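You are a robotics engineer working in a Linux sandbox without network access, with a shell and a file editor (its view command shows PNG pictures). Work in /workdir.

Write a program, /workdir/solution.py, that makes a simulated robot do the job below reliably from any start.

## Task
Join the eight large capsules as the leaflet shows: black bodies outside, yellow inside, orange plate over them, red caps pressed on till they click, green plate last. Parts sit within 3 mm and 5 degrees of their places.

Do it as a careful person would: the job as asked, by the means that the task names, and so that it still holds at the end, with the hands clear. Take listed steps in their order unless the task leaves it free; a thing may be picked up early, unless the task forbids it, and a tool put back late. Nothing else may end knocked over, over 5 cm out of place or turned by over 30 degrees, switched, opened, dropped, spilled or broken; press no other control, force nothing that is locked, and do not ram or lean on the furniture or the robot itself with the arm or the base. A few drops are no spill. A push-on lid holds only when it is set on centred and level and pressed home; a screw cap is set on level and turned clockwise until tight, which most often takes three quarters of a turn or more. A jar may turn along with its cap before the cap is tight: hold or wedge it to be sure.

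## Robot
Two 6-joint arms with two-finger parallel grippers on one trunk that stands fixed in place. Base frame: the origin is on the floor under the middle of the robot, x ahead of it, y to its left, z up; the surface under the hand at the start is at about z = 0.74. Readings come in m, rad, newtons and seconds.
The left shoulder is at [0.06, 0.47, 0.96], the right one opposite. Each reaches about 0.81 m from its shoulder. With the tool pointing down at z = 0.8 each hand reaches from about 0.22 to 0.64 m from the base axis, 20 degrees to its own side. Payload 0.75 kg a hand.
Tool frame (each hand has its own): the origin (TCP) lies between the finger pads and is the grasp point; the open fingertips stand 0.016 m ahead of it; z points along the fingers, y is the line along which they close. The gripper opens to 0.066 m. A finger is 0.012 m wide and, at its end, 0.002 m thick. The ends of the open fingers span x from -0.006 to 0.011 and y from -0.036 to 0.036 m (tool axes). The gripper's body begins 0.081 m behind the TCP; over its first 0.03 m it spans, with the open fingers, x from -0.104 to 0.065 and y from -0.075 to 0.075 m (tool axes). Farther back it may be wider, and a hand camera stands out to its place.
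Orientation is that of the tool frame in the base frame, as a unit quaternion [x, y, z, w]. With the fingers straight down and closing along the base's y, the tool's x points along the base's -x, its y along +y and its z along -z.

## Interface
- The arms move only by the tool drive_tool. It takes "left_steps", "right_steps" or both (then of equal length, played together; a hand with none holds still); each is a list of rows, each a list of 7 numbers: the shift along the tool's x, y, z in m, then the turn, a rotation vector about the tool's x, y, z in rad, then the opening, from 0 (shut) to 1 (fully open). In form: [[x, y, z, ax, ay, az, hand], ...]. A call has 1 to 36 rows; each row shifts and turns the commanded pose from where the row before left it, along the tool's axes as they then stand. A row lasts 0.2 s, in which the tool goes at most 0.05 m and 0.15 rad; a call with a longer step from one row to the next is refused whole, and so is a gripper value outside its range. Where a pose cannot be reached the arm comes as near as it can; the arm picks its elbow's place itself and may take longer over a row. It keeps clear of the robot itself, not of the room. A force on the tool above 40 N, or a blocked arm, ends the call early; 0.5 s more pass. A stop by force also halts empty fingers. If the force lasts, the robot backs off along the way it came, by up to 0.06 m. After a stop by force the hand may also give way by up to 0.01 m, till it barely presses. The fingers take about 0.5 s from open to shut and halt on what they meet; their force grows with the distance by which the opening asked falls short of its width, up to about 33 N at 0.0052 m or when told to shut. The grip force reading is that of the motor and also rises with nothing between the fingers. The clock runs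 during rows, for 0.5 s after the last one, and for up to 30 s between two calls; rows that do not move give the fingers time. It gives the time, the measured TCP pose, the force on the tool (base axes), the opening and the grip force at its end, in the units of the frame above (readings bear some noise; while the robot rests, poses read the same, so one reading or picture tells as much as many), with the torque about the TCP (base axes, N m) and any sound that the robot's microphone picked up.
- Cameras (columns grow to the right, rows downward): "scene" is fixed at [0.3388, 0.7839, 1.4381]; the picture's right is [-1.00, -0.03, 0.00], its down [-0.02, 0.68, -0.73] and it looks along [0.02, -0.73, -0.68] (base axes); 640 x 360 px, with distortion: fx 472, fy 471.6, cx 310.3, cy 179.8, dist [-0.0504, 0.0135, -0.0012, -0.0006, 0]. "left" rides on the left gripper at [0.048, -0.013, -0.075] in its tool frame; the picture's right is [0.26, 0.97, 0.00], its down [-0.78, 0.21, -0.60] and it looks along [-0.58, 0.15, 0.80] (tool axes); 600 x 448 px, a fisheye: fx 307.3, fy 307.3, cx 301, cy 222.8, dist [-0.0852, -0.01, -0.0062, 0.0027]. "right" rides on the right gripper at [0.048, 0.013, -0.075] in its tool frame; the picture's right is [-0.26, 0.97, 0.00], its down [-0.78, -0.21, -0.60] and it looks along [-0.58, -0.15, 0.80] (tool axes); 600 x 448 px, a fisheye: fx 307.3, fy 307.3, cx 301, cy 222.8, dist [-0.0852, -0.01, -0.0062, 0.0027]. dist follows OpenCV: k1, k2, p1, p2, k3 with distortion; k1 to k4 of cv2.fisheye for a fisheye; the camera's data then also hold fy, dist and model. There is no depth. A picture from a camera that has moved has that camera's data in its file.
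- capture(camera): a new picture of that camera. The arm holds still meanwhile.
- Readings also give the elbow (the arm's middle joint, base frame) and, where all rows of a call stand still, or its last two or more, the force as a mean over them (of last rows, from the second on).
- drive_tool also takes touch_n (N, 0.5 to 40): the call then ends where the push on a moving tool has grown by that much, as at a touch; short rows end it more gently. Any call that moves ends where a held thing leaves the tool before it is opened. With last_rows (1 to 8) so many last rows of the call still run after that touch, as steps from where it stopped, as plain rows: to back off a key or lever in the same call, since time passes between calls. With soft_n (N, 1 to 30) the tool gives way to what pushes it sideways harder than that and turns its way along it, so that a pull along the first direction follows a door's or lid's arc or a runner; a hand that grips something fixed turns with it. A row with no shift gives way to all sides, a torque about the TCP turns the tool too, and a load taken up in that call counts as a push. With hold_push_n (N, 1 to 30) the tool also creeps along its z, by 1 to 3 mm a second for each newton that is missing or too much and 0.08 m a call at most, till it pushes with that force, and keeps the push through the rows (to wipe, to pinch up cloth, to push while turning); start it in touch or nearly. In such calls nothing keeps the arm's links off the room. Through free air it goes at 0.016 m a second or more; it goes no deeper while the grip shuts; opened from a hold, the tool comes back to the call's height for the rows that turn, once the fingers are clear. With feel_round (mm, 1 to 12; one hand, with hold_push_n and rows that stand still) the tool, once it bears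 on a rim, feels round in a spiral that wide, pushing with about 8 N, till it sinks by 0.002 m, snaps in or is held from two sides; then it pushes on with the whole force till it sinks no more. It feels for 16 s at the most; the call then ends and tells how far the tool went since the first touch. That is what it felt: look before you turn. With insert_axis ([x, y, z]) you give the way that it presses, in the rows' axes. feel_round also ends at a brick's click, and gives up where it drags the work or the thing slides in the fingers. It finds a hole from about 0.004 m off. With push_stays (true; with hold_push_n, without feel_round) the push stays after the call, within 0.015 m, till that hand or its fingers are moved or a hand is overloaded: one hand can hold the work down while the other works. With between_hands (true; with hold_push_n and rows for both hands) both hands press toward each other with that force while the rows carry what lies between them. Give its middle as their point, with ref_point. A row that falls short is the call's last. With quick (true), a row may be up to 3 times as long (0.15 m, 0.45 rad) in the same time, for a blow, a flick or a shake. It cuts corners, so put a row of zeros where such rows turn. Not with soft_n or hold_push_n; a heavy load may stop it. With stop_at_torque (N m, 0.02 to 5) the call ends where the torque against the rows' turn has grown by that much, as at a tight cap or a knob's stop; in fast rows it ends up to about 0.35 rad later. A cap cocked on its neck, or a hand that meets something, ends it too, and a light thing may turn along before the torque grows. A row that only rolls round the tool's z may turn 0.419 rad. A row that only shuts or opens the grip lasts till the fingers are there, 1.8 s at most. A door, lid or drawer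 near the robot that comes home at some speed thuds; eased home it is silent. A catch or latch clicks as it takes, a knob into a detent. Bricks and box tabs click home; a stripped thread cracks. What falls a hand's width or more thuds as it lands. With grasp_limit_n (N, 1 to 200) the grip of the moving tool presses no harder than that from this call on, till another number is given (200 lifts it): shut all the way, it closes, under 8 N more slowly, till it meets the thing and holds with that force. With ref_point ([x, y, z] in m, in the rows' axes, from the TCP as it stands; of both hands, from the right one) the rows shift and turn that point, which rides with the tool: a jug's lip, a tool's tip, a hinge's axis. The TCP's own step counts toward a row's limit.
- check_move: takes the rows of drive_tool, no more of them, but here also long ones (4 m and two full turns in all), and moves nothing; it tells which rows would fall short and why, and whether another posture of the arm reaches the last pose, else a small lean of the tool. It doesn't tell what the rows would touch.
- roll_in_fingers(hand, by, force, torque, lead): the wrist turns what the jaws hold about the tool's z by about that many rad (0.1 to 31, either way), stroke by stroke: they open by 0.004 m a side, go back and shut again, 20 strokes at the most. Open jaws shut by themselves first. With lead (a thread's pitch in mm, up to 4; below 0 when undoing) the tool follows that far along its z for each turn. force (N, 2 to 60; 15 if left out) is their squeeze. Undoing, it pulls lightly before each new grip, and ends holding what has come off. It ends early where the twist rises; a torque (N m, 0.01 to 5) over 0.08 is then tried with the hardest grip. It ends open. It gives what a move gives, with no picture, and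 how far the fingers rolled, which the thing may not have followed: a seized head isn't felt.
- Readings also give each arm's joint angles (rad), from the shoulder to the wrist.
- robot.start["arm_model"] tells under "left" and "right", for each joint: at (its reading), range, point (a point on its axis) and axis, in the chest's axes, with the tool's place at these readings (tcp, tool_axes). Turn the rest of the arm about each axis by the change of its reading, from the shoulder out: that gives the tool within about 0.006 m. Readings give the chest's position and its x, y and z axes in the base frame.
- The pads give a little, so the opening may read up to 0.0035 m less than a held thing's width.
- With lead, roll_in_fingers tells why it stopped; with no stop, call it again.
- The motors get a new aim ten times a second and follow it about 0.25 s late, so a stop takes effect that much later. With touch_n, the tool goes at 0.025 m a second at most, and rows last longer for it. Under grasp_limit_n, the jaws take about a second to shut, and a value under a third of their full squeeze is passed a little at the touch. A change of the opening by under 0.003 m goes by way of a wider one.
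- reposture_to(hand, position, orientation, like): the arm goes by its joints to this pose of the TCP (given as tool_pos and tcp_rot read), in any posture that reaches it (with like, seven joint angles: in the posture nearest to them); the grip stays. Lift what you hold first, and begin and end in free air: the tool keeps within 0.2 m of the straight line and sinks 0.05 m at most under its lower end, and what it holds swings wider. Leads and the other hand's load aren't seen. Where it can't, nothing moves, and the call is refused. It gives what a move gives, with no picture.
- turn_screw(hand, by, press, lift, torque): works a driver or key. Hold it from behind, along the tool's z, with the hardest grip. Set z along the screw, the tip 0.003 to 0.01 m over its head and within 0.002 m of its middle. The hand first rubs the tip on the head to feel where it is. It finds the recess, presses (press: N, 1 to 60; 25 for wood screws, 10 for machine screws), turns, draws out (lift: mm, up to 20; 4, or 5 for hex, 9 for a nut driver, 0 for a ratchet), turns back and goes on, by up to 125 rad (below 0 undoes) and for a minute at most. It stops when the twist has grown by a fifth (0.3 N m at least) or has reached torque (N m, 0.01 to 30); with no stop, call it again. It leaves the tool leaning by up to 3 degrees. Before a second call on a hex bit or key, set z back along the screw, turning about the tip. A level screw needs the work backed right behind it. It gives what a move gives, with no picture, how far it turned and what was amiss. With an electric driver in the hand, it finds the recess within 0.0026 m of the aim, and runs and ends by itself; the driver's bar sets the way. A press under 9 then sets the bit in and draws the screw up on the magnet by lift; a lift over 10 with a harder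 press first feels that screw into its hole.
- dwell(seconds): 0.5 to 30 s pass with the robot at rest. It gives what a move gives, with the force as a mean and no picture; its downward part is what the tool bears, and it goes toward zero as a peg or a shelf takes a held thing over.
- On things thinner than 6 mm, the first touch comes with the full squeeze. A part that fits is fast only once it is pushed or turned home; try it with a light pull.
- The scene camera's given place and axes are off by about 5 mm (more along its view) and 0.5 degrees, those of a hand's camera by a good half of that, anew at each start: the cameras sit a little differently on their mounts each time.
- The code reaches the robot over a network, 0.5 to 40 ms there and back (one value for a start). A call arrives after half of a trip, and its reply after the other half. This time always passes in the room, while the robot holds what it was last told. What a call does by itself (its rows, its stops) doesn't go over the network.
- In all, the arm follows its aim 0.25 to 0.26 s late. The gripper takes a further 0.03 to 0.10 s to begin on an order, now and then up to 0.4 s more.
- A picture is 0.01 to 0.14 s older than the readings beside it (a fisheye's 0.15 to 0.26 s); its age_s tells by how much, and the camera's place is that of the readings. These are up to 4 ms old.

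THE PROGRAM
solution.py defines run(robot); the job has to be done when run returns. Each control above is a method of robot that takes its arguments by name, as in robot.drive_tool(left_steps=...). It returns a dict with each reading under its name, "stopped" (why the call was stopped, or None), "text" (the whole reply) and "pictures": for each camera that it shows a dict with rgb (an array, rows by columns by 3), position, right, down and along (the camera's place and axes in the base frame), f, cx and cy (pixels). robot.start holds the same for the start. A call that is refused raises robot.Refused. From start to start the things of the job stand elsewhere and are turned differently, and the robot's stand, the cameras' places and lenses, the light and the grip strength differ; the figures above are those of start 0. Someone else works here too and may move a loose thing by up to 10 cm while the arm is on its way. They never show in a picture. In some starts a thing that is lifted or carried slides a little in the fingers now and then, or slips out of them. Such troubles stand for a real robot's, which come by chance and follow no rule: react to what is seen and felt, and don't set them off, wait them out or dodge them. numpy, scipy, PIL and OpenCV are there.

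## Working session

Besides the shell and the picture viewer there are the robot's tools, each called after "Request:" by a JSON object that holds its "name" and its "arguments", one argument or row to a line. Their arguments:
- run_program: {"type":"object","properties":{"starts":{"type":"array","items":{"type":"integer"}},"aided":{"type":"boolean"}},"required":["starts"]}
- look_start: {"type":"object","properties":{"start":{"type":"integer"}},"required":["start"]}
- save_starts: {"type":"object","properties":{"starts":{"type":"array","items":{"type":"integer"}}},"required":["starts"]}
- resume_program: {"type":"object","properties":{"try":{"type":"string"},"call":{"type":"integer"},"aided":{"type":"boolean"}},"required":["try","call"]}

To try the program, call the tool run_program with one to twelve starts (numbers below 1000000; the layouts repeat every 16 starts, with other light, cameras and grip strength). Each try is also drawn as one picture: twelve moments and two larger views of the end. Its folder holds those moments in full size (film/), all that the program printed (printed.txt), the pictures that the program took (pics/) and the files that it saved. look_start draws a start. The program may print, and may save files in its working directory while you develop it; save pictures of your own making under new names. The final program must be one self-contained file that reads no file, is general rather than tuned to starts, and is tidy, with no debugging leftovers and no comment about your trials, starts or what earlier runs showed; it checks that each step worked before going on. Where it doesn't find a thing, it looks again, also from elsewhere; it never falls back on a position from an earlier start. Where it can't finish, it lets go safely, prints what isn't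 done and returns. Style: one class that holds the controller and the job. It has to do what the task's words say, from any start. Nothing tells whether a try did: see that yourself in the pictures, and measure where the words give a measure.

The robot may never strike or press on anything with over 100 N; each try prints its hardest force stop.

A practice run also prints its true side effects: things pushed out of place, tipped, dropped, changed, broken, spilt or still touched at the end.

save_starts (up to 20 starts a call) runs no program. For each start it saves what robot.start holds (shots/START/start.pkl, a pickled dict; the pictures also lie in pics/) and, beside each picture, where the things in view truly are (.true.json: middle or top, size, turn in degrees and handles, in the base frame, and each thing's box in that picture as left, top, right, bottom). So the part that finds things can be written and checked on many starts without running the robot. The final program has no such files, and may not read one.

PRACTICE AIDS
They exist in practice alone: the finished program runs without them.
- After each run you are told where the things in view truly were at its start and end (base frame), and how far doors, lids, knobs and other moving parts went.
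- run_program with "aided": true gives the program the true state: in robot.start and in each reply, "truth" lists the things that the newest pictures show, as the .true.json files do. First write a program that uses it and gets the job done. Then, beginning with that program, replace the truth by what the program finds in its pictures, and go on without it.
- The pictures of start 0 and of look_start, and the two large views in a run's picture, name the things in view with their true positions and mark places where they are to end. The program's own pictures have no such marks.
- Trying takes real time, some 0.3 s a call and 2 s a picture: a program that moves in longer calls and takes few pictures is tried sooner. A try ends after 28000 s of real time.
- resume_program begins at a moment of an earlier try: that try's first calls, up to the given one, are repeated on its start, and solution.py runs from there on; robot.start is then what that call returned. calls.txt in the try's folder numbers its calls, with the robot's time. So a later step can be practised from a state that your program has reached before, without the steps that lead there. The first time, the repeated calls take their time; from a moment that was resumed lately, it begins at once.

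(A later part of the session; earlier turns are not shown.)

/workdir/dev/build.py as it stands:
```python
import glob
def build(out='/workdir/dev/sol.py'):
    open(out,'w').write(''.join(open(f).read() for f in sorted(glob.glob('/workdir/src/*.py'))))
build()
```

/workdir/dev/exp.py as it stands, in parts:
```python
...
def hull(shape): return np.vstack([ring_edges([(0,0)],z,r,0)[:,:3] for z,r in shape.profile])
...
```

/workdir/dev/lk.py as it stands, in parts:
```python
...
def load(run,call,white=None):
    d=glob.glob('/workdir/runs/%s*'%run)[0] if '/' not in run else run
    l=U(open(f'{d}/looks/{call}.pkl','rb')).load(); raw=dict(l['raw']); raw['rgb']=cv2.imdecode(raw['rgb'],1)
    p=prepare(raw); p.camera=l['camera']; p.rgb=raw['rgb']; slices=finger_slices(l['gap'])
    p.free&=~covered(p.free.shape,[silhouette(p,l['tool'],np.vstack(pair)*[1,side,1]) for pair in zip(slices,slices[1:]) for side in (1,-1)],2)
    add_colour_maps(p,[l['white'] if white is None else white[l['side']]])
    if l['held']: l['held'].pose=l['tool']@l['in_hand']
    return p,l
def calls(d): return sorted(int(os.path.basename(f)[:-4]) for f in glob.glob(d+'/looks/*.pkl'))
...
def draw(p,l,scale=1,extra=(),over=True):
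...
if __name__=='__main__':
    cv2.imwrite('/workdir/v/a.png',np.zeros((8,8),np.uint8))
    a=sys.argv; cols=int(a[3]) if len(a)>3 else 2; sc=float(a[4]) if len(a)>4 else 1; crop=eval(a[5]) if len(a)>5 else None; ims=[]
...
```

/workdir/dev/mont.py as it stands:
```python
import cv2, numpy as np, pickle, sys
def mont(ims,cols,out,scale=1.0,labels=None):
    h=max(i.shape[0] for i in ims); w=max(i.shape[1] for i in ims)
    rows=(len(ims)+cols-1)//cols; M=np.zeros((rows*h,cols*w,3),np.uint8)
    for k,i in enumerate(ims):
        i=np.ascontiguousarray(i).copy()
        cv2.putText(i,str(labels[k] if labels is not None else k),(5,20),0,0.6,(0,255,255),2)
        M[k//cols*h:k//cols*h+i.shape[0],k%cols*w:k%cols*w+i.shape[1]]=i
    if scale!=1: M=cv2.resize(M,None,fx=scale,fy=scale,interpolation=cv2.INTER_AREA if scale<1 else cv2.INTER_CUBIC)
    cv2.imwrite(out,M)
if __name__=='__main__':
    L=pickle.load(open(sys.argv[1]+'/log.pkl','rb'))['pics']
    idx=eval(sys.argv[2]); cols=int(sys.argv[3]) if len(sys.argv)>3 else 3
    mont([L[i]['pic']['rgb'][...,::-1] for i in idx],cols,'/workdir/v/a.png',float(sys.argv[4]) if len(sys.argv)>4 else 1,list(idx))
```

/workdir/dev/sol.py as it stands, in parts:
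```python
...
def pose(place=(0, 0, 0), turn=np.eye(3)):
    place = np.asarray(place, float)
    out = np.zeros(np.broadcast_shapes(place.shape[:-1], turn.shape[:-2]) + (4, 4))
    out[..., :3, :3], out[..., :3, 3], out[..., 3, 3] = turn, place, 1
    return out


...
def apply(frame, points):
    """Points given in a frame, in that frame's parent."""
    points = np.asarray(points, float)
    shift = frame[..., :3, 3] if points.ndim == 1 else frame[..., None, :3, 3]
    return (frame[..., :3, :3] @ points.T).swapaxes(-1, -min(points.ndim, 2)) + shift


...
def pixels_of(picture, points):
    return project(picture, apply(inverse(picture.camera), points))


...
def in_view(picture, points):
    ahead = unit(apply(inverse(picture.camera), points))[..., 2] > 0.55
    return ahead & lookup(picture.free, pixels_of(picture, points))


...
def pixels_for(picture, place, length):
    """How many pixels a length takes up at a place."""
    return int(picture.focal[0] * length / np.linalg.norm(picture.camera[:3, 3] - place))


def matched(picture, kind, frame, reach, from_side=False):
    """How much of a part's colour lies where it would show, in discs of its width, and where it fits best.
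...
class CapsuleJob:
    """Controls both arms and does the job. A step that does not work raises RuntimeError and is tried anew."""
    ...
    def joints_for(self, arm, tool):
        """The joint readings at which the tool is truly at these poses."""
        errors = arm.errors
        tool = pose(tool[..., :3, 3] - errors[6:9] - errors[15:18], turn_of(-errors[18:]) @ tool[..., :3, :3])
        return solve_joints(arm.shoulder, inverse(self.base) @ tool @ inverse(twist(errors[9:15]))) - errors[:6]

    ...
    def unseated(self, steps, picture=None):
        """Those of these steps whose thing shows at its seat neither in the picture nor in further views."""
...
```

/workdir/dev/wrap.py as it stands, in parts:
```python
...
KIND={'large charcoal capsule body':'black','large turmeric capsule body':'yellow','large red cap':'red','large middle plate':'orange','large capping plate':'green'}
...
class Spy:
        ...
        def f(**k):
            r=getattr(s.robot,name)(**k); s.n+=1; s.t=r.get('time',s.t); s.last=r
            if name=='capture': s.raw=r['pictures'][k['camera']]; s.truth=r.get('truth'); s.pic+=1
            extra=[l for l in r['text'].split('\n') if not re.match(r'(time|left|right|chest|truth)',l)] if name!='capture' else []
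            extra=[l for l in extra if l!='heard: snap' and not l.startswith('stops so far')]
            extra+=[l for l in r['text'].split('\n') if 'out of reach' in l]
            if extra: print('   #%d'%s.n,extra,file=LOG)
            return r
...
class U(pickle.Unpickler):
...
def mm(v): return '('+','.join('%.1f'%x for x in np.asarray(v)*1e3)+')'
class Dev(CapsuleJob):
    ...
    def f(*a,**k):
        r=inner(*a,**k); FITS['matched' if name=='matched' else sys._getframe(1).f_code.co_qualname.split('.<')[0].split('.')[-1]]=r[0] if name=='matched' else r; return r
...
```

```bash
cd /workdir; awk '$1>=174 && $1<=425' runs/040_start238/dev.log | cut -c1-150 | grep -v "  look sc" | head -120
```

```text
 174   292   seated true-est(0.0,0.0,0.0) tilt 0/0
 174   292 STEP 4 black
 178   310   inspect (102.5,-61.4,769.0) lead 1.10 true-est(0.5,0.4,0.0) tilt 0/0
 178   310   no route
 178   310 SETBACK do_step there is no way to take the black part
 179   312 STEP 4 black
 182   325   inspect (-150.1,215.0,769.0) lead 0.92 true-est(0.1,0.0,0.0) tilt 0/0
 182   325   route left cost 3.2 final pitch -45
 184   329   confirm sc 1.17 moved (0.6,0.1,0.0) true-est(-0.5,-0.1,0.0) tilt 0/0
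 186   331   confirm sc 1.39 moved (-0.2,0.1,0.0) true-est(-0.3,-0.3,0.0) tilt 0/0
 187   332   settle n 1 (-0.8,-0.6,-0.7)
 192   338   hold gap 12.6 sc 16 sh 0.34 chg (-1.7,0.0,-1.5) [0.  0.3 0. ] true-est(-0.4,-0.7,0.5) tilt 1/0
 195   350   hold gap 12.6 sc 13 sh 0.28 chg (0.7,-0.3,-1.8) [-0.1  0.3 -0.1] true-est(-0.3,0.0,-3.4) tilt 2/0
 197   352   hold gap 12.6 sc 21 sh 0.44 chg (0.0,-0.0,-0.0) [-0.  0. -0.] true-est(-0.0,-0.2,-3.7) tilt 1/0
 201   357   settle n 4 (-0.5,-0.1,-2.9)
 205   362   lower left 18.4  (0.4,-1.2,16.1)-1 (0.9,-1.3,15.9)3 (0.8,-1.1,14.0)5 (0.1,-0.2,10.7)3 (3.8,-4.1,18.4)5
 207   363   hold gap 12.6 sc 22 sh 0.46 chg (0.0,-0.0,0.0) [-0.  0. -0.] true-est(-0.0,-0.6,-2.7) tilt 0/1
 209   365   hold gap 12.6 sc 22 sh 0.47 chg (0.0,-0.0,0.0) [-0.  0. -0.] true-est(-0.3,-0.4,-2.6) tilt 0/1
 214   372   settle n 5 (0.1,0.1,-1.3)
 216   374   lower left 20.2  (1.0,-1.0,17.7)-0 (1.7,-2.6,20.4)6 (2.1,-2.9,20.2)5
 218   376   hold gap 12.6 sc 21 sh 0.45 chg (0.0,0.0,-0.0) [-0.  0. -0.] true-est(0.1,-0.0,-2.4) tilt 1/0
 220   377   hold gap 12.6 sc 23 sh 0.49 chg (-0.0,-0.0,0.0) [-0.  0. -0.] true-est(-0.3,-0.2,-3.3) tilt 1/0
 226   385   settle n 6 (0.4,-0.3,2.6)
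 229   389   lower left 19.3  (1.2,-1.3,21.7)0 (0.0,-1.2,17.7)2 (-1.9,0.9,5.9)-0 (1.1,-1.3,19.3)6
 231   390   hold gap 12.6 sc 21 sh 0.45 chg (0.0,0.0,-0.0) [-0.  0. -0.] true-est(1.0,-0.2,-1.4) tilt 1/0
 233   392   hold gap 12.6 sc 18 sh 0.38 chg (0.1,-0.0,0.0) [-0.  0. -0.] true-est(-0.5,-0.4,-2.9) tilt 1/0
 238   399   settle n 5 (-0.3,-0.2,-1.1)
 245   407   lower left 11.7  (0.6,-1.2,17.9)-2 (-0.1,-0.5,15.3)1 (-0.1,-0.2,14.3)1 (0.4,1.3,11.6)2 (0.4,0.8,8.8)0 P2[9, -8, 0] (0.5,0.7,8.4)-0 P4[-5,
 247   408   hold gap 12.6 sc 15 sh 0.33 chg (0.0,0.0,-0.1) [0.  0.1 0. ] true-est(0.2,-0.4,-2.4) tilt 4/3
 249   410   hold gap 12.6 sc 16 sh 0.35 chg (0.0,0.0,-0.0) [0. 0. 0.] true-est(0.4,-0.0,-2.9) tilt 1/0
 257   421   settle n 8 (0.0,-0.2,-2.9)
 259   423   lower left 15.4  (0.9,-1.3,16.1)2 (0.1,-2.9,15.8)5 (-0.1,-3.0,15.4)7
 261   424   hold gap 12.6 sc 18 sh 0.39 chg (-0.0,-0.0,-0.0) [-0.  0. -0.] true-est(-0.0,0.0,-2.4) tilt 1/0
 263   426   hold gap 12.6 sc 22 sh 0.48 chg (-0.0,-0.0,0.0) [-0.  0. -0.] true-est(0.0,-0.1,-2.2) tilt 0/0
 267   431   settle n 4 (-0.5,-0.4,2.1)
 269   434   lower left 23.0  (0.4,-1.4,21.2)2 (1.1,-1.6,22.8)5 (1.1,-1.6,23.0)5
 271   435   hold gap 12.6 sc 23 sh 0.48 chg (-0.0,-0.0,0.0) [-0.  0. -0.] true-est(0.6,-0.1,-2.3) tilt 1/0
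 273   436   hold gap 12.6 sc 19 sh 0.41 chg (0.0,-0.0,0.0) [-0.  0. -0.] true-est(0.3,-0.3,-2.1) tilt 1/1
 280   446   settle n 7 (-0.6,0.3,0.8)
 282   449   lower left 28.6  (0.4,-0.8,19.8)2 (0.8,-1.3,22.2)6 (2.1,-3.3,28.6)6
 284   450   hold gap 12.6 sc 20 sh 0.43 chg (0.0,0.0,-0.0) [-0.   0.1 -0. ] true-est(-0.2,-0.4,-2.7) tilt 1/1
 286   452   hold gap 12.6 sc 21 sh 0.45 chg (-0.0,0.0,0.0) [ 0. -0.  0.] true-est(0.1,-0.1,-1.5) tilt 0/1
 288   455   settle n 2 (0.3,-0.4,1.7)
 292   459   lower left 15.1  (1.2,-1.5,20.7)6 (1.7,-0.9,17.4)5 (1.7,-0.9,17.3)7 (1.2,-1.3,15.0)6 (1.1,-1.2,15.1)7
 294   460   hold gap 12.6 sc 17 sh 0.37 chg (0.0,0.1,0.0) [ 0. -0.  0.] true-est(0.3,0.1,-2.3) tilt 1/0
 296   462   hold gap 12.6 sc 21 sh 0.45 chg (0.0,-0.0,0.0) [-0.   0.1 -0. ] true-est(-0.0,0.1,-3.0) tilt 1/2
 299   467 SETBACK do_step the left hand is blocked
 301   468   hold gap 12.6 sc 22 sh 0.46 chg (-0.1,0.0,-0.0) [ 0. -0.  0.] true-est(0.9,-0.7,-1.6) tilt 0/0
 304   477   hold gap 12.6 sc 14 sh 0.30 chg (0.1,0.0,0.0) [0. 0. 0.] true-est(-0.8,0.3,-1.6) tilt 0/0
 306   479   hold gap 12.6 sc 19 sh 0.41 chg (0.0,0.0,0.0) [0. 0. 0.] true-est(-0.1,0.4,-2.1) tilt 1/0
 311   486   settle n 5 (-1.2,0.4,-1.9)
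 315   490   lower left 1.9  (0.8,-0.8,16.9)0 (-1.0,0.7,11.0)3 (-0.9,0.9,10.3)5 (1.0,-1.2,2.7)3 (0.9,-1.0,1.9)-0
 318   494 STEP 4 black
 320   498   inspect (-188.0,242.2,769.0) lead 1.57 true-est(0.0,-0.2,0.0) tilt 0/0
 320   498   route left cost 3.1 final pitch -45
 322   502   confirm sc 1.14 moved (0.3,-0.2,0.0) true-est(-0.2,-0.0,0.0) tilt 0/0
 324   504   confirm sc 1.43 moved (0.4,-0.5,0.0) true-est(-0.6,0.4,0.0) tilt 0/0
 328   509   settle n 4 (1.0,-0.6,0.7)
 333   515   hold gap 12.5 sc 16 sh 0.35 chg (0.3,-0.1,0.3) [-0.  0. -0.] true-est(-0.3,0.2,-0.3) tilt 1/0
 336   526   hold gap 12.5 sc 17 sh 0.37 chg (-0.1,-0.1,-0.2) [-0.   0.3 -0. ] true-est(0.0,-0.1,-1.9) tilt 0/0
 338   527   hold gap 12.5 sc 18 sh 0.39 chg (0.1,-0.1,-0.1) [-0.   0.3 -0. ] true-est(0.1,-0.1,-1.0) tilt 0/0
 343   534   settle n 5 (0.1,0.2,-1.1)
 346   538   lower left 14.1  (1.1,-0.9,17.9)-1 (0.7,0.1,14.5)2 (0.4,-0.5,14.2)3 (0.1,-0.6,14.1)5
 348   539   hold gap 12.5 sc 18 sh 0.39 chg (0.1,-0.0,-0.1) [-0.   0.2 -0. ] true-est(0.5,-0.2,-0.6) tilt 1/0
 350   540   hold gap 12.5 sc 22 sh 0.47 chg (0.1,0.0,-0.1) [-0.   0.2 -0. ] true-est(-0.7,-0.0,-1.3) tilt 1/1
 358   551   settle n 8 (0.0,0.3,-0.7)
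 365   560   lower left 1.9  (0.9,-0.7,18.3)-2 (0.7,0.8,16.6)0 (-0.4,1.3,14.6)1 (-1.7,1.8,12.2)3 (-4.3,1.6,8.5)3 P2[-11, 11, 3] (-3.3,1.6,8.2)3 P4[-9,
 369   564   is_seated False sc 1.10 true-est(-4.0,0.0,0.0) tilt 0/0
 373   582   is_seated False sc 0.52 true-est(-4.0,0.0,0.0) tilt 0/0
 375   585   is_seated False sc 0.74 true-est(-4.0,0.0,0.0) tilt 0/0
 377   588   is_seated False sc 0.25 true-est(-4.0,0.0,0.0) tilt 0/0
 380   598   is_seated False sc 1.18 true-est(-4.0,0.0,0.0) tilt 0/0
 380   598   STRAIGHTEN (-4.3,-0.4,0.0)
 389   621   settle n 3 (-1.1,0.3,0.5)
 397   632   is_seated False sc 0.47 true-est(-4.0,1.0,0.0) tilt 0/0
 399   638   is_seated False sc 0.48 true-est(-4.0,1.0,0.0) tilt 0/0
 401   645   is_seated False sc 0.02 true-est(-4.0,1.0,0.0) tilt 0/0
 404   655   is_seated False sc 0.86 true-est(-4.0,1.0,0.0) tilt 0/0
 404   655   STRAIGHTEN (-4.7,-0.2,0.0)
 408   660   settle n 0 (0.5,0.8,1.8)
 416   671   is_seated False sc 0.40 true-est(-4.0,1.0,0.0) tilt 0/0
 418   674   is_seated False sc 0.36 true-est(-4.0,1.0,0.0) tilt 0/0
 420   680   is_seated False sc 0.58 true-est(-4.0,1.0,0.0) tilt 0/0
 422   686   is_seated False sc 0.15 true-est(-4.0,1.0,0.0) tilt 0/0
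 422   686 SETBACK do_step the black part is not in its seat
 423   688 STEP 4 black
```

```bash
cd /workdir/dev; sed -n 1,200p wrap.py | cut -c1-190 | head -120
```

```text
"""Development wrapper: logging, truth comparison, checkpoints."""
import sys; sys.path.insert(0,'/workdir/dev')
from sol import *
import sol, pickle, json, os, re, time, glob, io, traceback
np.set_printoptions(suppress=True,linewidth=200,precision=1)
OS={0:(.47,.01),3:(.47,.01),6:(.47,.01),1:(.52,.11),2:(.52,-.04),4:(.52,-.04),9:(.52,-.04),5:(.57,.11),7:(.47,-.09),11:(.47,-.09),8:(.52,.06),10:(.52,.06),12:(.52,.06),13:(.52,-.09),14:(.57,
KIND={'large charcoal capsule body':'black','large turmeric capsule body':'yellow','large red cap':'red','large middle plate':'orange','large capping plate':'green'}
LOG=open('dev.log','w',buffering=1) if re.search(r'start\d+',os.getcwd()) else sys.stdout
class Spy:
    def __init__(s,robot,n=0): s.robot=robot; s.start=robot.start; s.n=n; s.truth=None; s.raw=None; s.t=robot.start.get('time',0); s.pic=0; s.last=robot.start
    def __getattr__(s,name):
        if name=='Refused': return s.robot.Refused
        def f(**k):
            r=getattr(s.robot,name)(**k); s.n+=1; s.t=r.get('time',s.t); s.last=r
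            if name=='capture': s.raw=r['pictures'][k['camera']]; s.truth=r.get('truth'); s.pic+=1
            extra=[l for l in r['text'].split('\n') if not re.match(r'(time|left|right|chest|truth)',l)] if name!='capture' else []
            extra=[l for l in extra if l!='heard: snap' and not l.startswith('stops so far')]
            extra+=[l for l in r['text'].split('\n') if 'out of reach' in l]
            if extra: print('   #%d'%s.n,extra,file=LOG)
            return r
        return f
class P(pickle.Pickler):
    def persistent_id(s,o):
        for k,v in SHAPES.items():
            if o is v: return k
class U(pickle.Unpickler):
    def persistent_load(s,k): return SHAPES[k]
def mm(v): return '('+','.join('%.1f'%x for x in np.asarray(v)*1e3)+')'
class Dev(CapsuleJob):
    stop_after=99
    def __init__(s,robot):
        s.start_no=int(re.search(r'start(\d+)',os.getcwd()).group(1)); s.resumed=False
        if robot.start['time']>0.5:
            for f in sorted(glob.glob(f'/workdir/runs/*_start{s.start_no}/state_*.pkl'),reverse=True):
                if abs(float(f.split('_t')[-1][:-4])-robot.start['time'])<0.06: break
            else: raise Exception('no state for time %s'%robot.start['time'])
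            s.__dict__.update(U(open(f,'rb')).load()); s.robot=Spy(robot,int(f.split('state_')[-1].split('_')[0])); s.reply=robot.start; s.resumed=True
            for t in s.things:
                for k,v in dict(clicked=t.seated,brought_out=0,judged_at=np.zeros(3)).items(): t.__dict__.setdefault(k,v)
        else: super().__init__(Spy(robot))
        s.O=np.r_[OS[s.start_no%16],0]; os.makedirs('looks',exist_ok=True)
    def say(s,*a): print('%4d %5.0f'%(s.robot.n,s.robot.t),*a,file=LOG)
    def checkpoint(s):
        P(open('state_%d_t%.2f.pkl'%(s.robot.n,s.robot.t),'wb')).dump({k:v for k,v in s.__dict__.items() if k not in ('robot','reply')})
    def true(s,thing,frame=None):
        frame=thing.pose if frame is None else frame
        c=[t for t in s.robot.truth or [] if KIND.get(t['name'])==thing.kind]
        if not c: return ''
        t=min(c,key=lambda t:np.linalg.norm(t['centre']-s.O-frame[:3,3]))
        return 'true-est%s tilt %d/%d'%(mm(t['centre']-s.O-frame[:3,3]),t['tilt'],np.degrees(tilt_of(frame)))
    def begin(s):
        if s.resumed: return
        super().begin(); s.say('base err',mm(inverse(s.base)[:3,3]-s.O),'things',' '.join('%s%s'%(t.kind[0],tuple((t.pose[:2,3]*1e3).round().astype(int).tolist())) for t in s.things))
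    def look(s,arm):
        p=super().look(arm); s.last_look=None
        P(open('looks/%d.pkl'%s.robot.n,'wb')).dump(dict(raw={**s.robot.raw,'rgb':cv2.imencode('.png',s.robot.raw['rgb'])[1]},camera=p.camera,tool=s.tool(arm),side=arm.side,truth=s.robot.tru
        f=s.fits.get('look')
        if f is not None and s.robot.n>40 and (f.score<15 or np.linalg.norm(f.step[:3])>0.003): s.say('   look sc %d sh %.2f step'%(f.score,f.share),mm(f.step[:3]))
        return p
    @property
    def fits(s): return FITS
    def do_step(s,i):
        s.checkpoint()
        if i>=s.stop_after: raise KeyboardInterrupt
        s.say('STEP',i,STEPS[i][0]); super().do_step(i)
        if i in s.seated: s.say('  seated',s.true(s.seated[i],pose(STEPS[i][1])))
    def fetch(s,p): s.say('  FETCH'); super().fetch(p)
    def inspect(s,thing):
        super().inspect(thing); t=thing; s.say('  inspect',mm(t.pose[:3,3]),'lead %.2f'%t.lead,s.true(t))
    def route(s,*a,**k):
        m=super().route(*a,**k)
        if m is None: s.say('  no route'); return m
        tool=m.start@inverse(m.grip)
        s.say('  route',m.arm.side,'cost %.1f'%m.cost,'final' if m.final else 'via '+mm(m.places[0][:3,3]),'pitch %d'%np.degrees(np.arcsin(-tool[2,0]))); return m
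    def confirm(s,arm,thing):
        before=thing.pose[:3,3].copy()
        try: super().confirm(arm,thing)
        finally: s.say('  confirm',s.score(thing),'moved',mm(thing.pose[:3,3]-before),s.true(thing))
    def score(s,thing):
        f=FITS.get('fit_plate'); return ('sc %d sh %.2f'%(f.score,f.share) if f else '') if thing.kind in PLATES else 'sc %.2f'%FITS.get('matched',0)
    def measure_hold(s,arm):
        before=arm.in_hand.copy(); super().measure_hold(arm); th=s.carried(arm)[0]; f=FITS['fit_plate' if th.kind in PLATES else 'fit_held']
        d=difference(before,arm.in_hand)
        s.say('  hold gap %.1f sc %d sh %.2f'%(s.reply[arm.side+'_finger_gap']*1e3,f.score,f.share),'chg',mm(d[:3]),np.degrees(d[3:]),s.true(th))
    def settle(s,arm,tool,points,within,axis=UP):
        n=s.robot.n; super().settle(arm,tool,points,within,axis); s.say('  settle n',s.robot.n-n,mm((apply(s.tool(arm),points)-apply(tool,points)).mean(0)))
    def tell_rest(s,arm,part,picture):
        n=s.robot.n; a='%d lead %.2f'%(np.degrees(tilt_of(part.pose)),part.lead); super().tell_rest(arm,part,picture)
        if s.robot.n>n: s.say('  SIDE',a,'-> %d lead %.2f'%(np.degrees(tilt_of(part.pose)),part.lead),'calls',s.robot.n-n)
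    def loosen(s,plate,seat):
        s.say('  LOOSEN',mm(plate.pose[:3,3]-seat),'tilt %.1f'%np.degrees(plate.pose[2,1])); super().loosen(plate,seat)
    def open_hand(s,arm,gap):
        if sys._getframe(1).f_code.co_name=='loosen':
            f=sys._getframe(1).f_locals; force=np.round(s.reply[arm.side+'_wrist_force']).astype(int).tolist(); s.look(arm); t=[t for t in s.robot.truth if KIND.get(t['name'])=='green']
            s.say('   held at',arm.side,force,'y %.0f'%(apply(s.tool(arm),PAD)[1]*1e3),*[(mm(x['centre']-s.O-f['seat']),x['tilt']) for x in t])
        super().open_hand(arm,gap)
    def press_down(s,plate,seat):
        s.say('  PRESS',mm(plate.pose[:3,3]),'tilt %.1f'%np.degrees(tilt_of(plate.pose))); s.trace=[]; super().press_down(plate,seat); s.say('   pressed',plate.clicked,*s.trace)
    def lower(s,arm,place,depth,is_home):
        s.trace=[]; c=s.clicks; left=super().lower(arm,place,depth,is_home); s.say('  lower left %.1f'%(left*1e3),'click'*(s.clicks-c),' '.join(dict.fromkeys(s.trace))); return left
    def bear_down(s,arm,force,shift):
        super().bear_down(arm,force,shift); s.trace.append('P%d%s'%(force,np.round(s.reply[arm.side+'_wrist_force']).astype(int).tolist()))
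    def straighten(s,body,seat):
        s.say('  STRAIGHTEN',mm(body.pose[:3,3]-seat)); super().straighten(body,seat)
    def is_seated(s,p,thing,seat):
        ok=super().is_seated(p,thing,seat)
        if not ok or thing.kind in PLATES: s.say('  is_seated',ok,s.score(thing),s.true(thing,pose(seat)))
        return ok
    def attempt(s,action,*a):
        def act(*a):
            try: action(*a)
            except Exception as e: s.say('SETBACK',getattr(action,'__name__',''),e); raise
        return super().attempt(act,*a)
    def check_grip(s,arm):
        super().check_grip(arm)
        if sys._getframe(1).f_code.co_name=='to_go':
            f=sys._getframe(2).f_locals; s.trace.append('%s%.0f'%(mm((s.tool(arm)@arm.in_hand-f['place'])[:3,3]),s.reply[arm.side+'_wrist_force'][2]))
    def search_for(s,kind):
        s.say('SEARCH',kind); super().search_for(kind); s.say('  found',[mm(t.pose[:3,3]) for t in s.loose(kind)])
    def gets_hemmed_in(s,thing):
```

```bash
cd /workdir/dev; cat > e62.py <<'E'
from lk import *
from multiprocessing import Pool
def state(d,c):
    st=sorted(glob.glob(d+'/state_*.pkl'),key=lambda f:int(f.split('state_')[-1].split('_')[0]))
    job=CapsuleJob.__new__(CapsuleJob); job.__dict__.update(U(open([f for f in st if int(f.split('state_')[-1].split('_')[0])<=c][-1],'rb')).load()); return job
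def one(d):
    out=[]; last=None; kind=None; settle=0; cs=calls(d)
    for line in open(d+'/dev.log'):
        w=line.split()
        if len(w)>3 and w[2]=='STEP': kind=w[4]; step=int(w[3])
        if len(w)>3 and w[2]=='route': route=' '.join(w[3:])
        if len(w)>3 and w[2]=='hold': last=int(w[0])
        if len(w)>3 and w[2]=='settle': settle=int(w[4])
        if len(w)>3 and w[2]=='lower' and last in cs and 'final' in route and kind in PARTS:
            l=U(open(f'{d}/looks/{last}.pkl','rb')).load(); job=state(d,last); arm=[a for a in job.arms if a.side==l['side']][0]
            out.append((d[-11:],step,kind,route,job.joints_for(arm,l['tool']),settle,float(w[4]),last)); last=None
    return out
if __name__=='__main__':
    with Pool(2) as P_: R=sum(P_.map(one,sorted(glob.glob('/workdir/runs/03[678]*')+glob.glob('/workdir/runs/040*'))),[])
    pickle.dump(R,open('/tmp/R62.pkl','wb'))
    J=np.array([r[4] for r in R]); bad=np.array([r[6]>10 for r in R]); S=np.array([r[5] for r in R])
    for j,edges in ((2,[0,.6,.7,.8,.9,1,1.2,1.5,3]),(1,[-1,.6,.8,.9,1,1.1,1.15,1.3]),(4,[0,.25,.35,.5,.7,1,3])):
        print('joint',j+1,' | '.join('%.2f-%.2f n%d bad %.0f%% settle %.1f'%(a,b,m.sum(),100*bad[m].mean(),S[m].mean()) for a,b in zip(edges,edges[1:]) for m in [(J[:,j]>a)&(J[:,j]<=b)] if m.any()))
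    seen=set()
    for r in R:
        if r[4][2]<0.72 and r[:2] not in seen: seen.add(r[:2]); print(r[0],r[1],r[3],np.round(r[4],2),[(q[5],q[6]) for q in R if q[:2]==r[:2]][:6])
E
python e62.py 2>&1 | cut -c1-330 | head -40
```

```text
joint 3 0.00-0.60 n22 bad 73% settle 4.0 | 0.60-0.70 n31 bad 29% settle 4.4 | 0.70-0.80 n33 bad 21% settle 4.0 | 0.80-0.90 n77 bad 14% settle 4.4 | 0.90-1.00 n210 bad 18% settle 4.1 | 1.00-1.20 n298 bad 26% settle 4.0 | 1.20-1.50 n296 bad 26% settle 4.1 | 1.50-3.00 n45 bad 9% settle 4.0
joint 2 -1.00-0.60 n17 bad 6% settle 3.6 | 0.60-0.80 n337 bad 25% settle 4.1 | 0.80-0.90 n220 bad 29% settle 4.2 | 0.90-1.00 n286 bad 18% settle 3.9 | 1.00-1.10 n96 bad 14% settle 4.3 | 1.10-1.15 n37 bad 35% settle 4.4 | 1.15-1.30 n19 bad 68% settle 4.0
joint 5 0.35-0.50 n3 bad 0% settle 5.3 | 0.50-0.70 n330 bad 23% settle 4.2 | 0.70-1.00 n551 bad 23% settle 4.2 | 1.00-3.00 n128 bad 30% settle 3.3
036_start80 16 right cost 1.1 final pitch -35 [ 1.1  1.1  0.7 -0.6  1.  -1.9] [(7, -1.0)]
036_start92 4 left cost 0.4 final pitch -29 [-0.7  1.1  0.7 -0.4  1.1 -2.2] [(8, 1.5)]
036_start92 10 right cost 1.6 final pitch -40 [ 0.9  1.1  0.7 -0.6  0.8 -2.2] [(4, 11.8), (5, -2.1)]
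036_start92 15 right cost 1.9 final pitch -40 [ 1.   1.1  0.6 -0.5  0.8 -2.3] [(4, 10.1), (0, 13.9), (5, -2.7)]
036_start93 1 left cost 1.1 final pitch -40 [-0.8  1.1  0.7 -0.2  0.7 -2.8] [(6, 0.5)]
036_start94 6 left cost 1.0 final pitch -45 [-0.9  1.1  0.7  0.7  0.7  2.1] [(4, 2.1)]
036_start94 9 right cost 3.9 final pitch 45 [ 0.9  1.1  0.7 -0.8  1.   1.3] [(4, 10.9), (2, 12.6), (6, -0.4)]
036_start94 10 right cost 1.9 final pitch -35 [ 0.8  1.1  0.7 -0.3  0.8 -2.6] [(3, -1.6)]
37_start108 10 right cost 1.6 final pitch -40 [ 0.9  1.1  0.7 -0.6  0.9 -2.2] [(9, -1.0)]
37_start108 15 right cost 2.0 final pitch -40 [ 1.   1.1  0.6 -0.5  0.8 -2.3] [(3, -2.4)]
37_start109 1 left cost 1.1 final pitch -40 [-0.8  1.1  0.7 -0.2  0.7 -2.8] [(9, 1.1)]
37_start110 9 right cost 3.9 final pitch -40 [ 0.9  1.2  0.6 -0.7  1.1 -1.9] [(2, 11.8), (6, -1.4)]
37_start110 10 right cost 1.8 final pitch -35 [ 0.8  1.2  0.5 -0.4  1.  -2.5] [(5, 10.6), (2, 11.4), (6, 11.2), (1, -2.7)]
37_start110 15 right cost 1.7 final pitch -40 [ 0.9  1.2  0.6 -0.6  0.9 -2.3] [(1, -0.0)]
37_start111 4 left cost 1.2 final pitch -35 [-0.9  1.1  0.6  0.3  0.9  2.5] [(4, 12.3), (2, 0.6)]
37_start111 12 right cost 1.9 final pitch -40 [ 0.9  1.1  0.7 -0.5  0.8 -2.4] [(2, 13.2), (6, -0.0)]
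37_start111 16 right cost 1.4 final pitch -40 [ 1.   1.1  0.7 -0.6  0.8 -2.1] [(8, 12.0), (5, -1.7)]
38_start120 15 right cost 1.9 final pitch -40 [ 1.   1.1  0.7 -0.5  0.8 -2.3] [(4, 11.6), (5, -1.2)]
38_start121 6 left cost 2.9 final pitch 45 [-0.8  1.1  0.7 -0.2  0.6  0.3] [(9, -0.2)]
38_start124 15 right cost 2.0 final pitch -40 [ 1.   1.1  0.6 -0.5  0.8 -2.3] [(2, -0.6)]
38_start125 1 left cost 1.2 final pitch -40 [-0.8  1.1  0.7 -0.2  0.7 -2.8] [(0, 0.7)]
38_start125 12 left cost 3.0 final pitch 29 [-0.8  1.1  0.6  0.1  0.9 -0.1] [(4, 12.7), (1, 12.9), (6, -0.1)]
38_start126 9 right cost 3.7 final pitch -40 [ 0.9  1.1  0.6 -0.7  1.1 -1.9] [(6, 12.1), (3, 11.2), (2, -1.5)]
38_start126 10 right cost 1.8 final pitch -35 [ 0.8  1.1  0.7 -0.3  0.8 -2.6] [(5, -2.6)]
38_start142 9 right cost 3.9 final pitch 45 [ 0.9  1.1  0.6 -0.8  1.   1.3] [(3, 0.5)]
38_start142 10 right cost 1.8 final pitch -35 [ 0.8  1.1  0.7 -0.3  0.8 -2.6] [(5, -1.5)]
38_start142 15 right cost 1.9 final pitch -40 [ 0.9  1.2  0.6 -0.6  0.9 -2.3] [(4, -2.2)]
40_start216 9 right cost 2.1 final pitch -25 [0.7 1.1 0.6 0.3 1.1 2.5] [(7, -0.9)]
40_start216 15 right cost 1.9 final pitch -40 [ 1.   1.1  0.7 -0.5  0.8 -2.2] [(2, -1.9)]
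40_start217 6 left cost 2.9 final pitch 45 [-0.9  1.1  0.7 -0.2  0.6  0.4] [(2, 1.0)]
40_start218 15 right cost 1.8 final pitch -40 [ 1.   1.1  0.7 -0.5  0.8 -2.3] [(6, -1.7)]
40_start220 4 left cost 0.4 final pitch -29 [-0.7  1.1  0.6 -0.4  1.1 -2.2] [(2, 3.9)]
40_start220 10 right cost 1.5 final pitch -40 [ 0.9  1.1  0.7 -0.6  0.8 -2.2] [(4, 11.6), (2, -2.2)]
40_start220 15 right cost 2.0 final pitch -40 [ 1.   1.1  0.6 -0.5  0.8 -2.3] [(8, -1.6)]
40_start221 1 left cost 1.1 final pitch -40 [-0.8  1.1  0.7 -0.2  0.7 -2.8] [(5, 1.1)]
40_start237 1 left cost 1.1 final pitch -40 [-0.8  1.1  0.7 -0.2  0.7 -2.8] [(0, 10.4), (8, 1.1)]
40_start238 4 left cost 3.2 final pitch -45 [-0.9  1.2  0.5  0.5  0.7  2.4] [(4, 18.4), (5, 20.2), (6, 19.3), (5, 11.7), (8, 15.4), (4, 23.0)]
```

```bash
cd /workdir/dev; cat > e63.py <<'E'
# seated bodies: measured displacement in pictures taken by unseated()
from lk import *
from multiprocessing import Pool
def one(d):
    out=[]; want=set()
    L=[l.split() for l in open(d+'/dev.log')]; L=[w for w in L if len(w)>2 and w[0].isdigit()]; step=None
    cs=calls(d)
    for w in L:
        if w[2]=='STEP':
            step=int(w[3])
            if step==8: want|={c for c in cs if int(w[0])<c<=int(w[0])+5}
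        if step is not None and step<8 and w[2] in('seated','is_seated'): want.add(int(w[0]))
    for c in sorted(want):
        if c not in cs: continue
        p,l=load(d,c)
        if l['held']: continue
        for t in l['truth']:
            k=KIND.get(t['name'])
            if k not in('yellow','black'): continue
            q=np.array(t['centre'])-l['O']; i=np.linalg.norm(HOLES-q[:2],axis=1).argmin(); seat=np.r_[HOLES[i],.781]
            if np.linalg.norm(q-seat)>0.004: continue
            if any(x.kind in PLATES and abs(x.pose[0,3])<.05 and abs(x.pose[1,3])<.1 for x in l['things']): continue
            sight=p.camera[:3,3]-seat
            if np.hypot(*sight[:2])>0.1: continue
            sc,fr=matched(p,k,pose(seat),pixels_for(p,seat,0.006)); vis=in_view(p,apply(pose(seat),BODY.hull[-24:])).mean()
            out.append((d[-11:],c,k,i,t['tilt'],q-seat,sc,fr[:3,3]-seat,sight,vis,d))
    return out
if __name__=='__main__':
    with Pool(2) as P_: R=sum(P_.map(one,sorted(glob.glob('/workdir/runs/03[35678]*')+glob.glob('/workdir/runs/040*'))),[])
    pickle.dump(R,open('/tmp/R63.pkl','wb'))
    print(len(R),np.bincount([int(r[4]) for r in R]))
    for k in('yellow','black'):
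        for lo,hi in((0,2),(3,6),(7,20)):
            D=[np.linalg.norm(r[7])*1e3 for r in R if r[2]==k and lo<=r[4]<=hi and r[6]>.4 and r[9]>.99 and 'start238' not in r[0] and 'start71' not in r[0]]
            if D: print(k,lo,hi,len(D),np.percentile(D,[0,5,50,90,95,99,100]))
    for r in [r for r in R if r[4]>=5][:40]: print(r[:5],mm(r[5]),'%.2f'%r[6],mm(r[7]),(r[8]*1e3).round(),r[9])
E
time python e63.py 2>&1 | cut -c1-170
```

```text
3410 [3370    4    2    2    1    1    0    0    0    0    6   10   10    0    4]
yellow 0 2 1867 [ 0.   0.2  0.8  1.4  1.7  3.1 12.1]
yellow 7 20 5 [4.4 4.4 4.6 5.2 5.3 5.3 5.3]
black 0 2 707 [ 0.   0.2  0.8  1.5  1.9  9.9 12.4]
black 3 6 3 [0.7 0.8 1.1 1.7 1.8 1.8 1.9]
black 7 20 23 [2.4 2.8 4.1 5.3 5.3 5.4 5.5]
('033_start45', 399, 'black', np.int64(7), 12) (1.0,1.0,0.0) 0.84 (4.4,3.5,0.0) [ -8.  29. 148.] 0.875
('033_start45', 403, 'black', np.int64(7), 12) (1.0,1.0,0.0) 0.74 (3.9,2.3,0.0) [  2.  -2. 179.] 1.0
('033_start45', 405, 'black', np.int64(7), 12) (1.0,1.0,0.0) 1.35 (4.6,1.9,0.0) [-20. -57. 165.] 1.0
('033_start45', 407, 'black', np.int64(7), 12) (1.0,1.0,0.0) 1.04 (4.6,2.6,0.0) [ -4.   7. 175.] 1.0
('033_start45', 409, 'black', np.int64(7), 12) (1.0,1.0,0.0) 1.02 (4.6,2.5,0.0) [ -3.   7. 187.] 1.0
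('033_start45', 421, 'black', np.int64(7), 14) (1.0,-1.0,0.0) 0.39 (4.3,-2.3,0.0) [ -4.   1. 182.] 1.0
('033_start45', 424, 'black', np.int64(7), 14) (1.0,-1.0,0.0) 0.84 (4.7,-2.9,0.0) [  1.  -1. 180.] 1.0
('033_start45', 426, 'black', np.int64(7), 14) (1.0,-1.0,0.0) 0.99 (4.6,-2.8,0.0) [  0.  -1. 186.] 1.0
('033_start45', 428, 'black', np.int64(7), 14) (1.0,-1.0,0.0) 1.06 (4.5,-2.8,0.0) [-44. -20. 174.] 1.0
('033_start46', 275, 'black', np.int64(4), 5) (0.0,0.0,0.0) 1.21 (1.2,1.4,0.0) [-13.  27. 133.] 1.0
('036_start93', 196, 'yellow', np.int64(6), 12) (-1.0,1.0,0.0) 1.20 (-3.3,4.1,0.0) [ -8.  22. 125.] 1.0
('036_start93', 200, 'yellow', np.int64(6), 12) (-1.0,1.0,0.0) 1.19 (-3.4,3.1,0.0) [  2.   1. 180.] 1.0
('036_start93', 202, 'yellow', np.int64(6), 12) (-1.0,1.0,0.0) 1.17 (-3.2,3.0,0.0) [ -1.   2. 178.] 1.0
('036_start93', 204, 'yellow', np.int64(6), 12) (-1.0,1.0,0.0) 1.16 (-4.5,2.7,0.0) [ -1.   2. 176.] 1.0
('036_start93', 206, 'yellow', np.int64(6), 12) (-1.0,1.0,0.0) 1.20 (-3.2,2.9,0.0) [ -5.   8. 182.] 1.0
('37_start110', 290, 'black', np.int64(4), 11) (1.0,1.0,0.0) 1.03 (3.2,3.6,0.0) [ -9.  24. 132.] 1.0
('37_start110', 294, 'black', np.int64(4), 11) (1.0,1.0,0.0) 0.60 (2.4,3.0,0.0) [ -2.   1. 183.] 1.0
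('37_start110', 296, 'black', np.int64(4), 11) (1.0,1.0,0.0) 1.07 (3.0,2.8,0.0) [  4. -20. 179.] 1.0
('37_start110', 298, 'black', np.int64(4), 11) (1.0,1.0,0.0) 0.72 (1.9,2.0,0.0) [  4. -20. 174.] 1.0
('37_start110', 331, 'black', np.int64(4), 11) (1.0,1.0,0.0) 0.80 (2.4,3.7,0.0) [ -5.  66. 176.] 1.0
('37_start110', 334, 'black', np.int64(4), 11) (1.0,1.0,0.0) 0.73 (2.7,2.8,0.0) [  1.  65. 170.] 1.0
('37_start110', 342, 'black', np.int64(4), 11) (1.0,1.0,0.0) 0.79 (2.7,3.8,0.0) [  1. -10. 182.] 1.0
('37_start110', 344, 'black', np.int64(4), 11) (1.0,1.0,0.0) 0.85 (2.4,2.6,0.0) [  4.   7. 177.] 1.0
('37_start110', 347, 'black', np.int64(4), 11) (1.0,1.0,0.0) 0.54 (2.6,2.4,0.0) [-12.   1. 183.] 1.0
('37_start110', 350, 'black', np.int64(4), 11) (1.0,1.0,0.0) 0.93 (2.8,2.8,0.0) [  2. -19. 182.] 1.0
('40_start222', 313, 'black', np.int64(4), 10) (1.0,1.0,0.0) 1.24 (4.1,2.4,0.0) [-12.  31. 127.] 1.0
('40_start222', 317, 'black', np.int64(4), 10) (1.0,1.0,0.0) 1.03 (3.3,2.0,0.0) [ -4.   3. 180.] 1.0
('40_start222', 319, 'black', np.int64(4), 10) (1.0,1.0,0.0) 1.14 (2.9,2.2,0.0) [  3.   7. 179.] 1.0
('40_start222', 321, 'black', np.int64(4), 10) (1.0,1.0,0.0) 1.04 (2.6,1.6,0.0) [-39. -66. 165.] 1.0
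('40_start222', 323, 'black', np.int64(4), 10) (1.0,1.0,0.0) 1.05 (2.2,0.8,0.0) [-39. -68. 159.] 1.0
('40_start222', 359, 'black', np.int64(4), 10) (1.0,1.0,0.0) 1.09 (3.8,1.7,0.0) [  5.  57. 181.] 1.0
real	0m16.401s
user	0m29.193s
sys	0m0.768s
```

```bash
cd /workdir/dev; cat > e64.py <<'E'
from lk import *
ims=[]
for run,c in (('040_start238',174),('040_start238',373),('040_start238',420),('040_start238',1275)):
    d=glob.glob('/workdir/runs/'+run)[0]; c=min(calls(d),key=lambda k:abs(k-c)); p,l=load(d,c); im=draw(p,l,2,over=False)
    for q in pixels_of(p,LANDMARKS[:,:3]): cv2.circle(im,tuple(np.rint((q+.5)*2-.5).astype(int).tolist()),1,(255,0,255),-1)
    m=np.rint(pixels_of(p,np.array([0,0,.77]))*2).astype(int); x0=np.clip(m[0]-320,0,560); y0=np.clip(m[1]-210,0,476)
    im=im[y0:y0+420,x0:x0+640].copy(); cv2.putText(im,str(c),(4,14),0,0.5,(255,0,0),1); ims.append(im)
cv2.imwrite('/workdir/v/a.png',np.vstack([np.hstack(ims[:2]),np.hstack(ims[2:])])[...,::-1])
E
python e64.py
```

```text
(no output)
```

View /workdir/v/a.png

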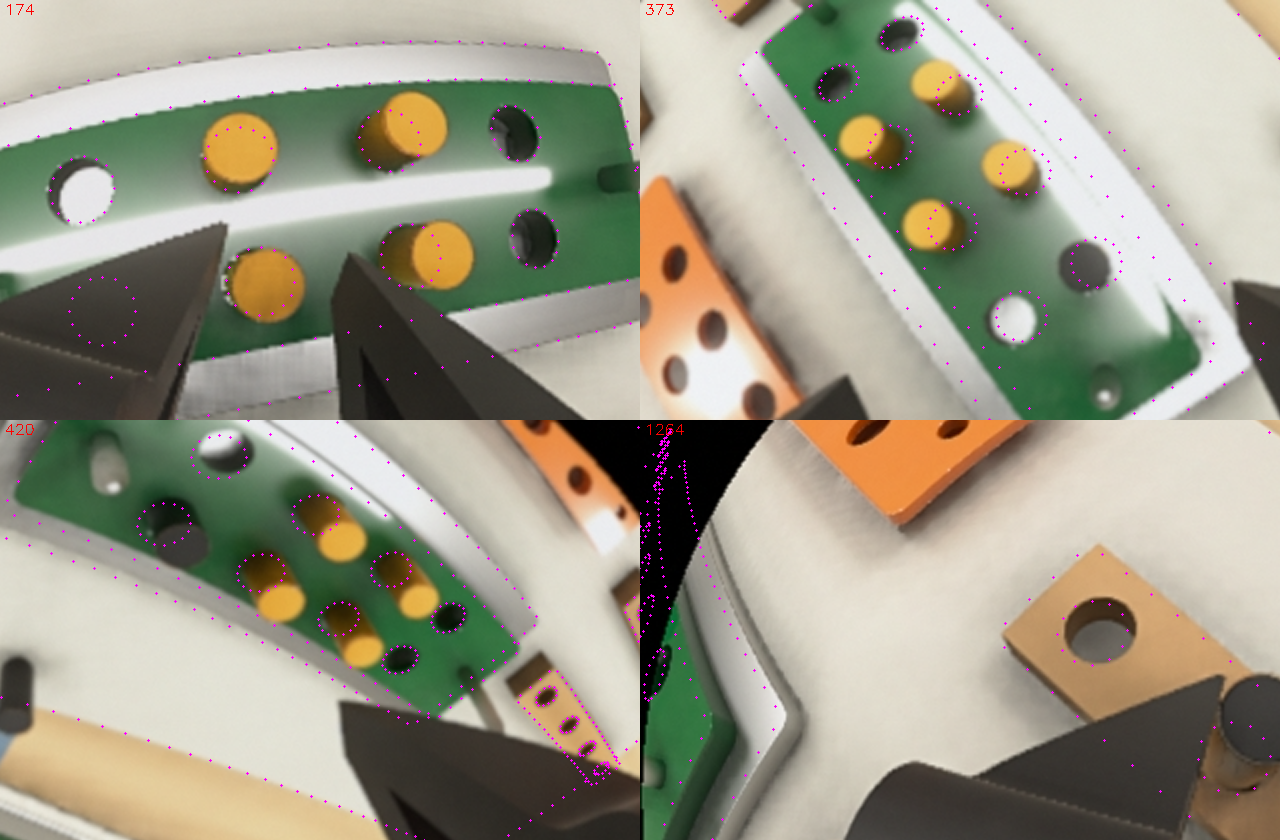

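```bash
cd /workdir; rm -rf dev/src_040; cp -r src dev/src_040; grep -n "LANDMARKS\|SOCKETS\|SEATS\|STEPS\[\|pose(seat\|fixture_heights\|in STEPS" src/*.py dev/wrap.py | cut -c1-170; sed -n '120,200p' dev/wrap.py | cut -c1-200; cat dev/ed.py
```

```text
src/c_kit.py:47:LANDMARKS = np.vstack([box_edges(BOARD_MIDDLE, BOARD, BOARD_HALF, TINT, 0.012),
src/c_kit.py:104:SEATS = {"orange": 0.781 * UP, "green": 0.7905 * UP}
src/c_kit.py:108:         ("orange", SEATS["orange"], 0.036),
src/c_kit.py:110:         ("green", SEATS["green"], 0.030)]
src/d_room.py:64:def fixture_heights():
src/e_parts.py:4:BOARD_SPOTS = BOARD_SPOTS[height_at(widened(fixture_heights(), 0.02), BOARD_SPOTS) < BOARD + 0.001]
src/e_parts.py:5:SOCKETS = np.vstack([np.c_[RACK_HOLES, [BOARD] * 8], np.c_[HOLES, [STEEL_TOP] * 8]]) + BODY.half * UP
src/e_parts.py:230:    socket = SOCKETS[np.linalg.norm(pixels_of(picture, SOCKETS + BODY.half * UP) - pixel, axis=1).argmin()]
src/e_parts.py:240:    shape, holes, light = SHAPES[kind], pixels_of(picture, SOCKETS - 0.006 * UP), picture.features[..., 0]
src/f_robot.py:106:        found = search(bare, inverse(camera), rim_outline(LANDMARKS), spread, camera[:3, 3])
src/f_robot.py:139:        outline = rim_outline(np.vstack([LANDMARKS, orange]))
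src/h_plan.py:5:        heights = fixture_heights()
src/h_plan.py:95:            return [(socket, RACK_TOP - BOARD) for socket in SOCKETS[:len(RACK_HOLES)][free]]
src/h_plan.py:141:        shape, margins, seats, moves = thing.shape, self.margins(thing), pose(seat, thing.shape.spins), []
src/i_find.py:18:        return sum(STEPS[k][0] == kind for k in self.steps_left())
src/i_find.py:174:            guesses = [known, *thing.pose @ PROPPED, *pose(SEATS[thing.kind]) @ ON_PINS]
src/j_handle.py:168:        level = pose(seat + (SLIDE - 0.003) * UP, spin(2, np.pi * (plate.pose[0, 0] < 0)))
src/j_handle.py:180:        arm, _ = self.reach_for(pose(seat + 0.011 * UP - turns @ PAD, turns), costs, body, BODY.ways[0].gap)
src/k_job.py:7:            seen = self.fit_plate(picture, thing, [0.001, 0.001, 0.006, 0.04, 0.04, 0.01], *pose(seat) @ ON_PINS)
src/k_job.py:11:            score, frame = matched(picture, thing.kind, pose(seat), pixels_for(picture, seat, 0.006))
src/k_job.py:13:            thing.pose = pose(seat) if there else frame
src/k_job.py:21:                middle = np.mean([STEPS[k][1] for k in steps], 0)
src/k_job.py:23:                steps, picture = [k for k in steps if not self.is_seated(picture, self.seated[k], STEPS[k][1])], None
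src/k_job.py:44:        kind, seat, depth = STEPS[index]
src/k_job.py:49:            self.check_seats([k for k in self.seated if STEPS[k][0] in COVERED[kind]])
src/k_job.py:73:        seat = STEPS[index][1]
src/k_job.py:91:            seats = [step[1:] for step in STEPS if step[0] == thing.kind]
src/k_job.py:118:        left = [f"step {k + 1} ({STEPS[k][0]})" for k in self.steps_left()]
dev/wrap.py:65:        s.say('STEP',i,STEPS[i][0]); super().do_step(i)
dev/wrap.py:66:        if i in s.seated: s.say('  seated',s.true(s.seated[i],pose(STEPS[i][1])))
dev/wrap.py:107:        if not ok or thing.kind in PLATES: s.say('  is_seated',ok,s.score(thing),s.true(thing,pose(seat)))
dev/wrap.py:135:    kind,seat,depth=STEPS[17]
dev/wrap.py:144:            job.say('DROP',was,ok,job.true(th,pose(seat)),caps)
    def gets_hemmed_in(s,thing):
        h=super().gets_hemmed_in(thing)
        if h: s.say('EARLY',thing.kind,mm(thing.pose[:3,3]))
        return h
import collections
FITS=collections.defaultdict(lambda:SimpleNamespace(score=-1,share=-1,step=np.zeros(6)))
def tap(name):
    inner=getattr(sol,name)
    def f(*a,**k):
        r=inner(*a,**k); FITS['matched' if name=='matched' else sys._getframe(1).f_code.co_qualname.split('.<')[0].split('.')[-1]]=r[0] if name=='matched' else r; return r
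    setattr(sol,name,f)
for name in ('fit','search','matched'): tap(name)
sol.SPARE_ATTEMPTS=9
sol.print=lambda *a: print(*a) if a[0][:4] in ("done","not ") else None
def drops(job):
    kind,seat,depth=STEPS[17]
    if job.steps_left() not in ([],[17]): return
    th=[t for t in job.things if t.kind=='green'][0]; ok=not job.steps_left(); job.seated[17]=th; th.seated=True; rnd=np.random.default_rng(job.start_no)
    for n in range(6):
        def trial():
            nonlocal ok
            was=ok; job.loosen(th,seat); ok=job.is_seated(job.view(job.nearest_arm(seat),seat,0.18),th,seat)
            if th.doubt>1: ok=not job.unseated([17])
            caps=[round(t['centre'][2],3) for t in job.robot.truth if KIND.get(t['name'])=='red']
            job.say('DROP',was,ok,job.true(th,pose(seat)),caps)
        if not job.attempt(trial): job.recover(); ok=not job.unseated([17])
        if th.doubt>1 or not stands_at(th,seat): break
    for arm in job.arms: job.attempt(job.park,arm)
def run(robot,stop_after=99,extra=None):
    job=Dev(robot); job.stop_after=stop_after
    try: job.run(); extra and extra(job)
    except KeyboardInterrupt: print('halted')
    except Exception: traceback.print_exc(file=LOG); raise
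def sub(p,*pairs):
    s=open('/workdir/'+p).read()
    for a,b in zip(pairs[::2],pairs[1::2]):
        if isinstance(a,tuple):
            i=s.index(a[0]); j=s.index(a[1],i) if a[1] else len(s); s=s[:i]+b+s[j:]
        else:
            assert s.count(a)==1,(p,a,s.count(a)); s=s.replace(a,b)
    open('/workdir/'+p,'w').write(s)
```

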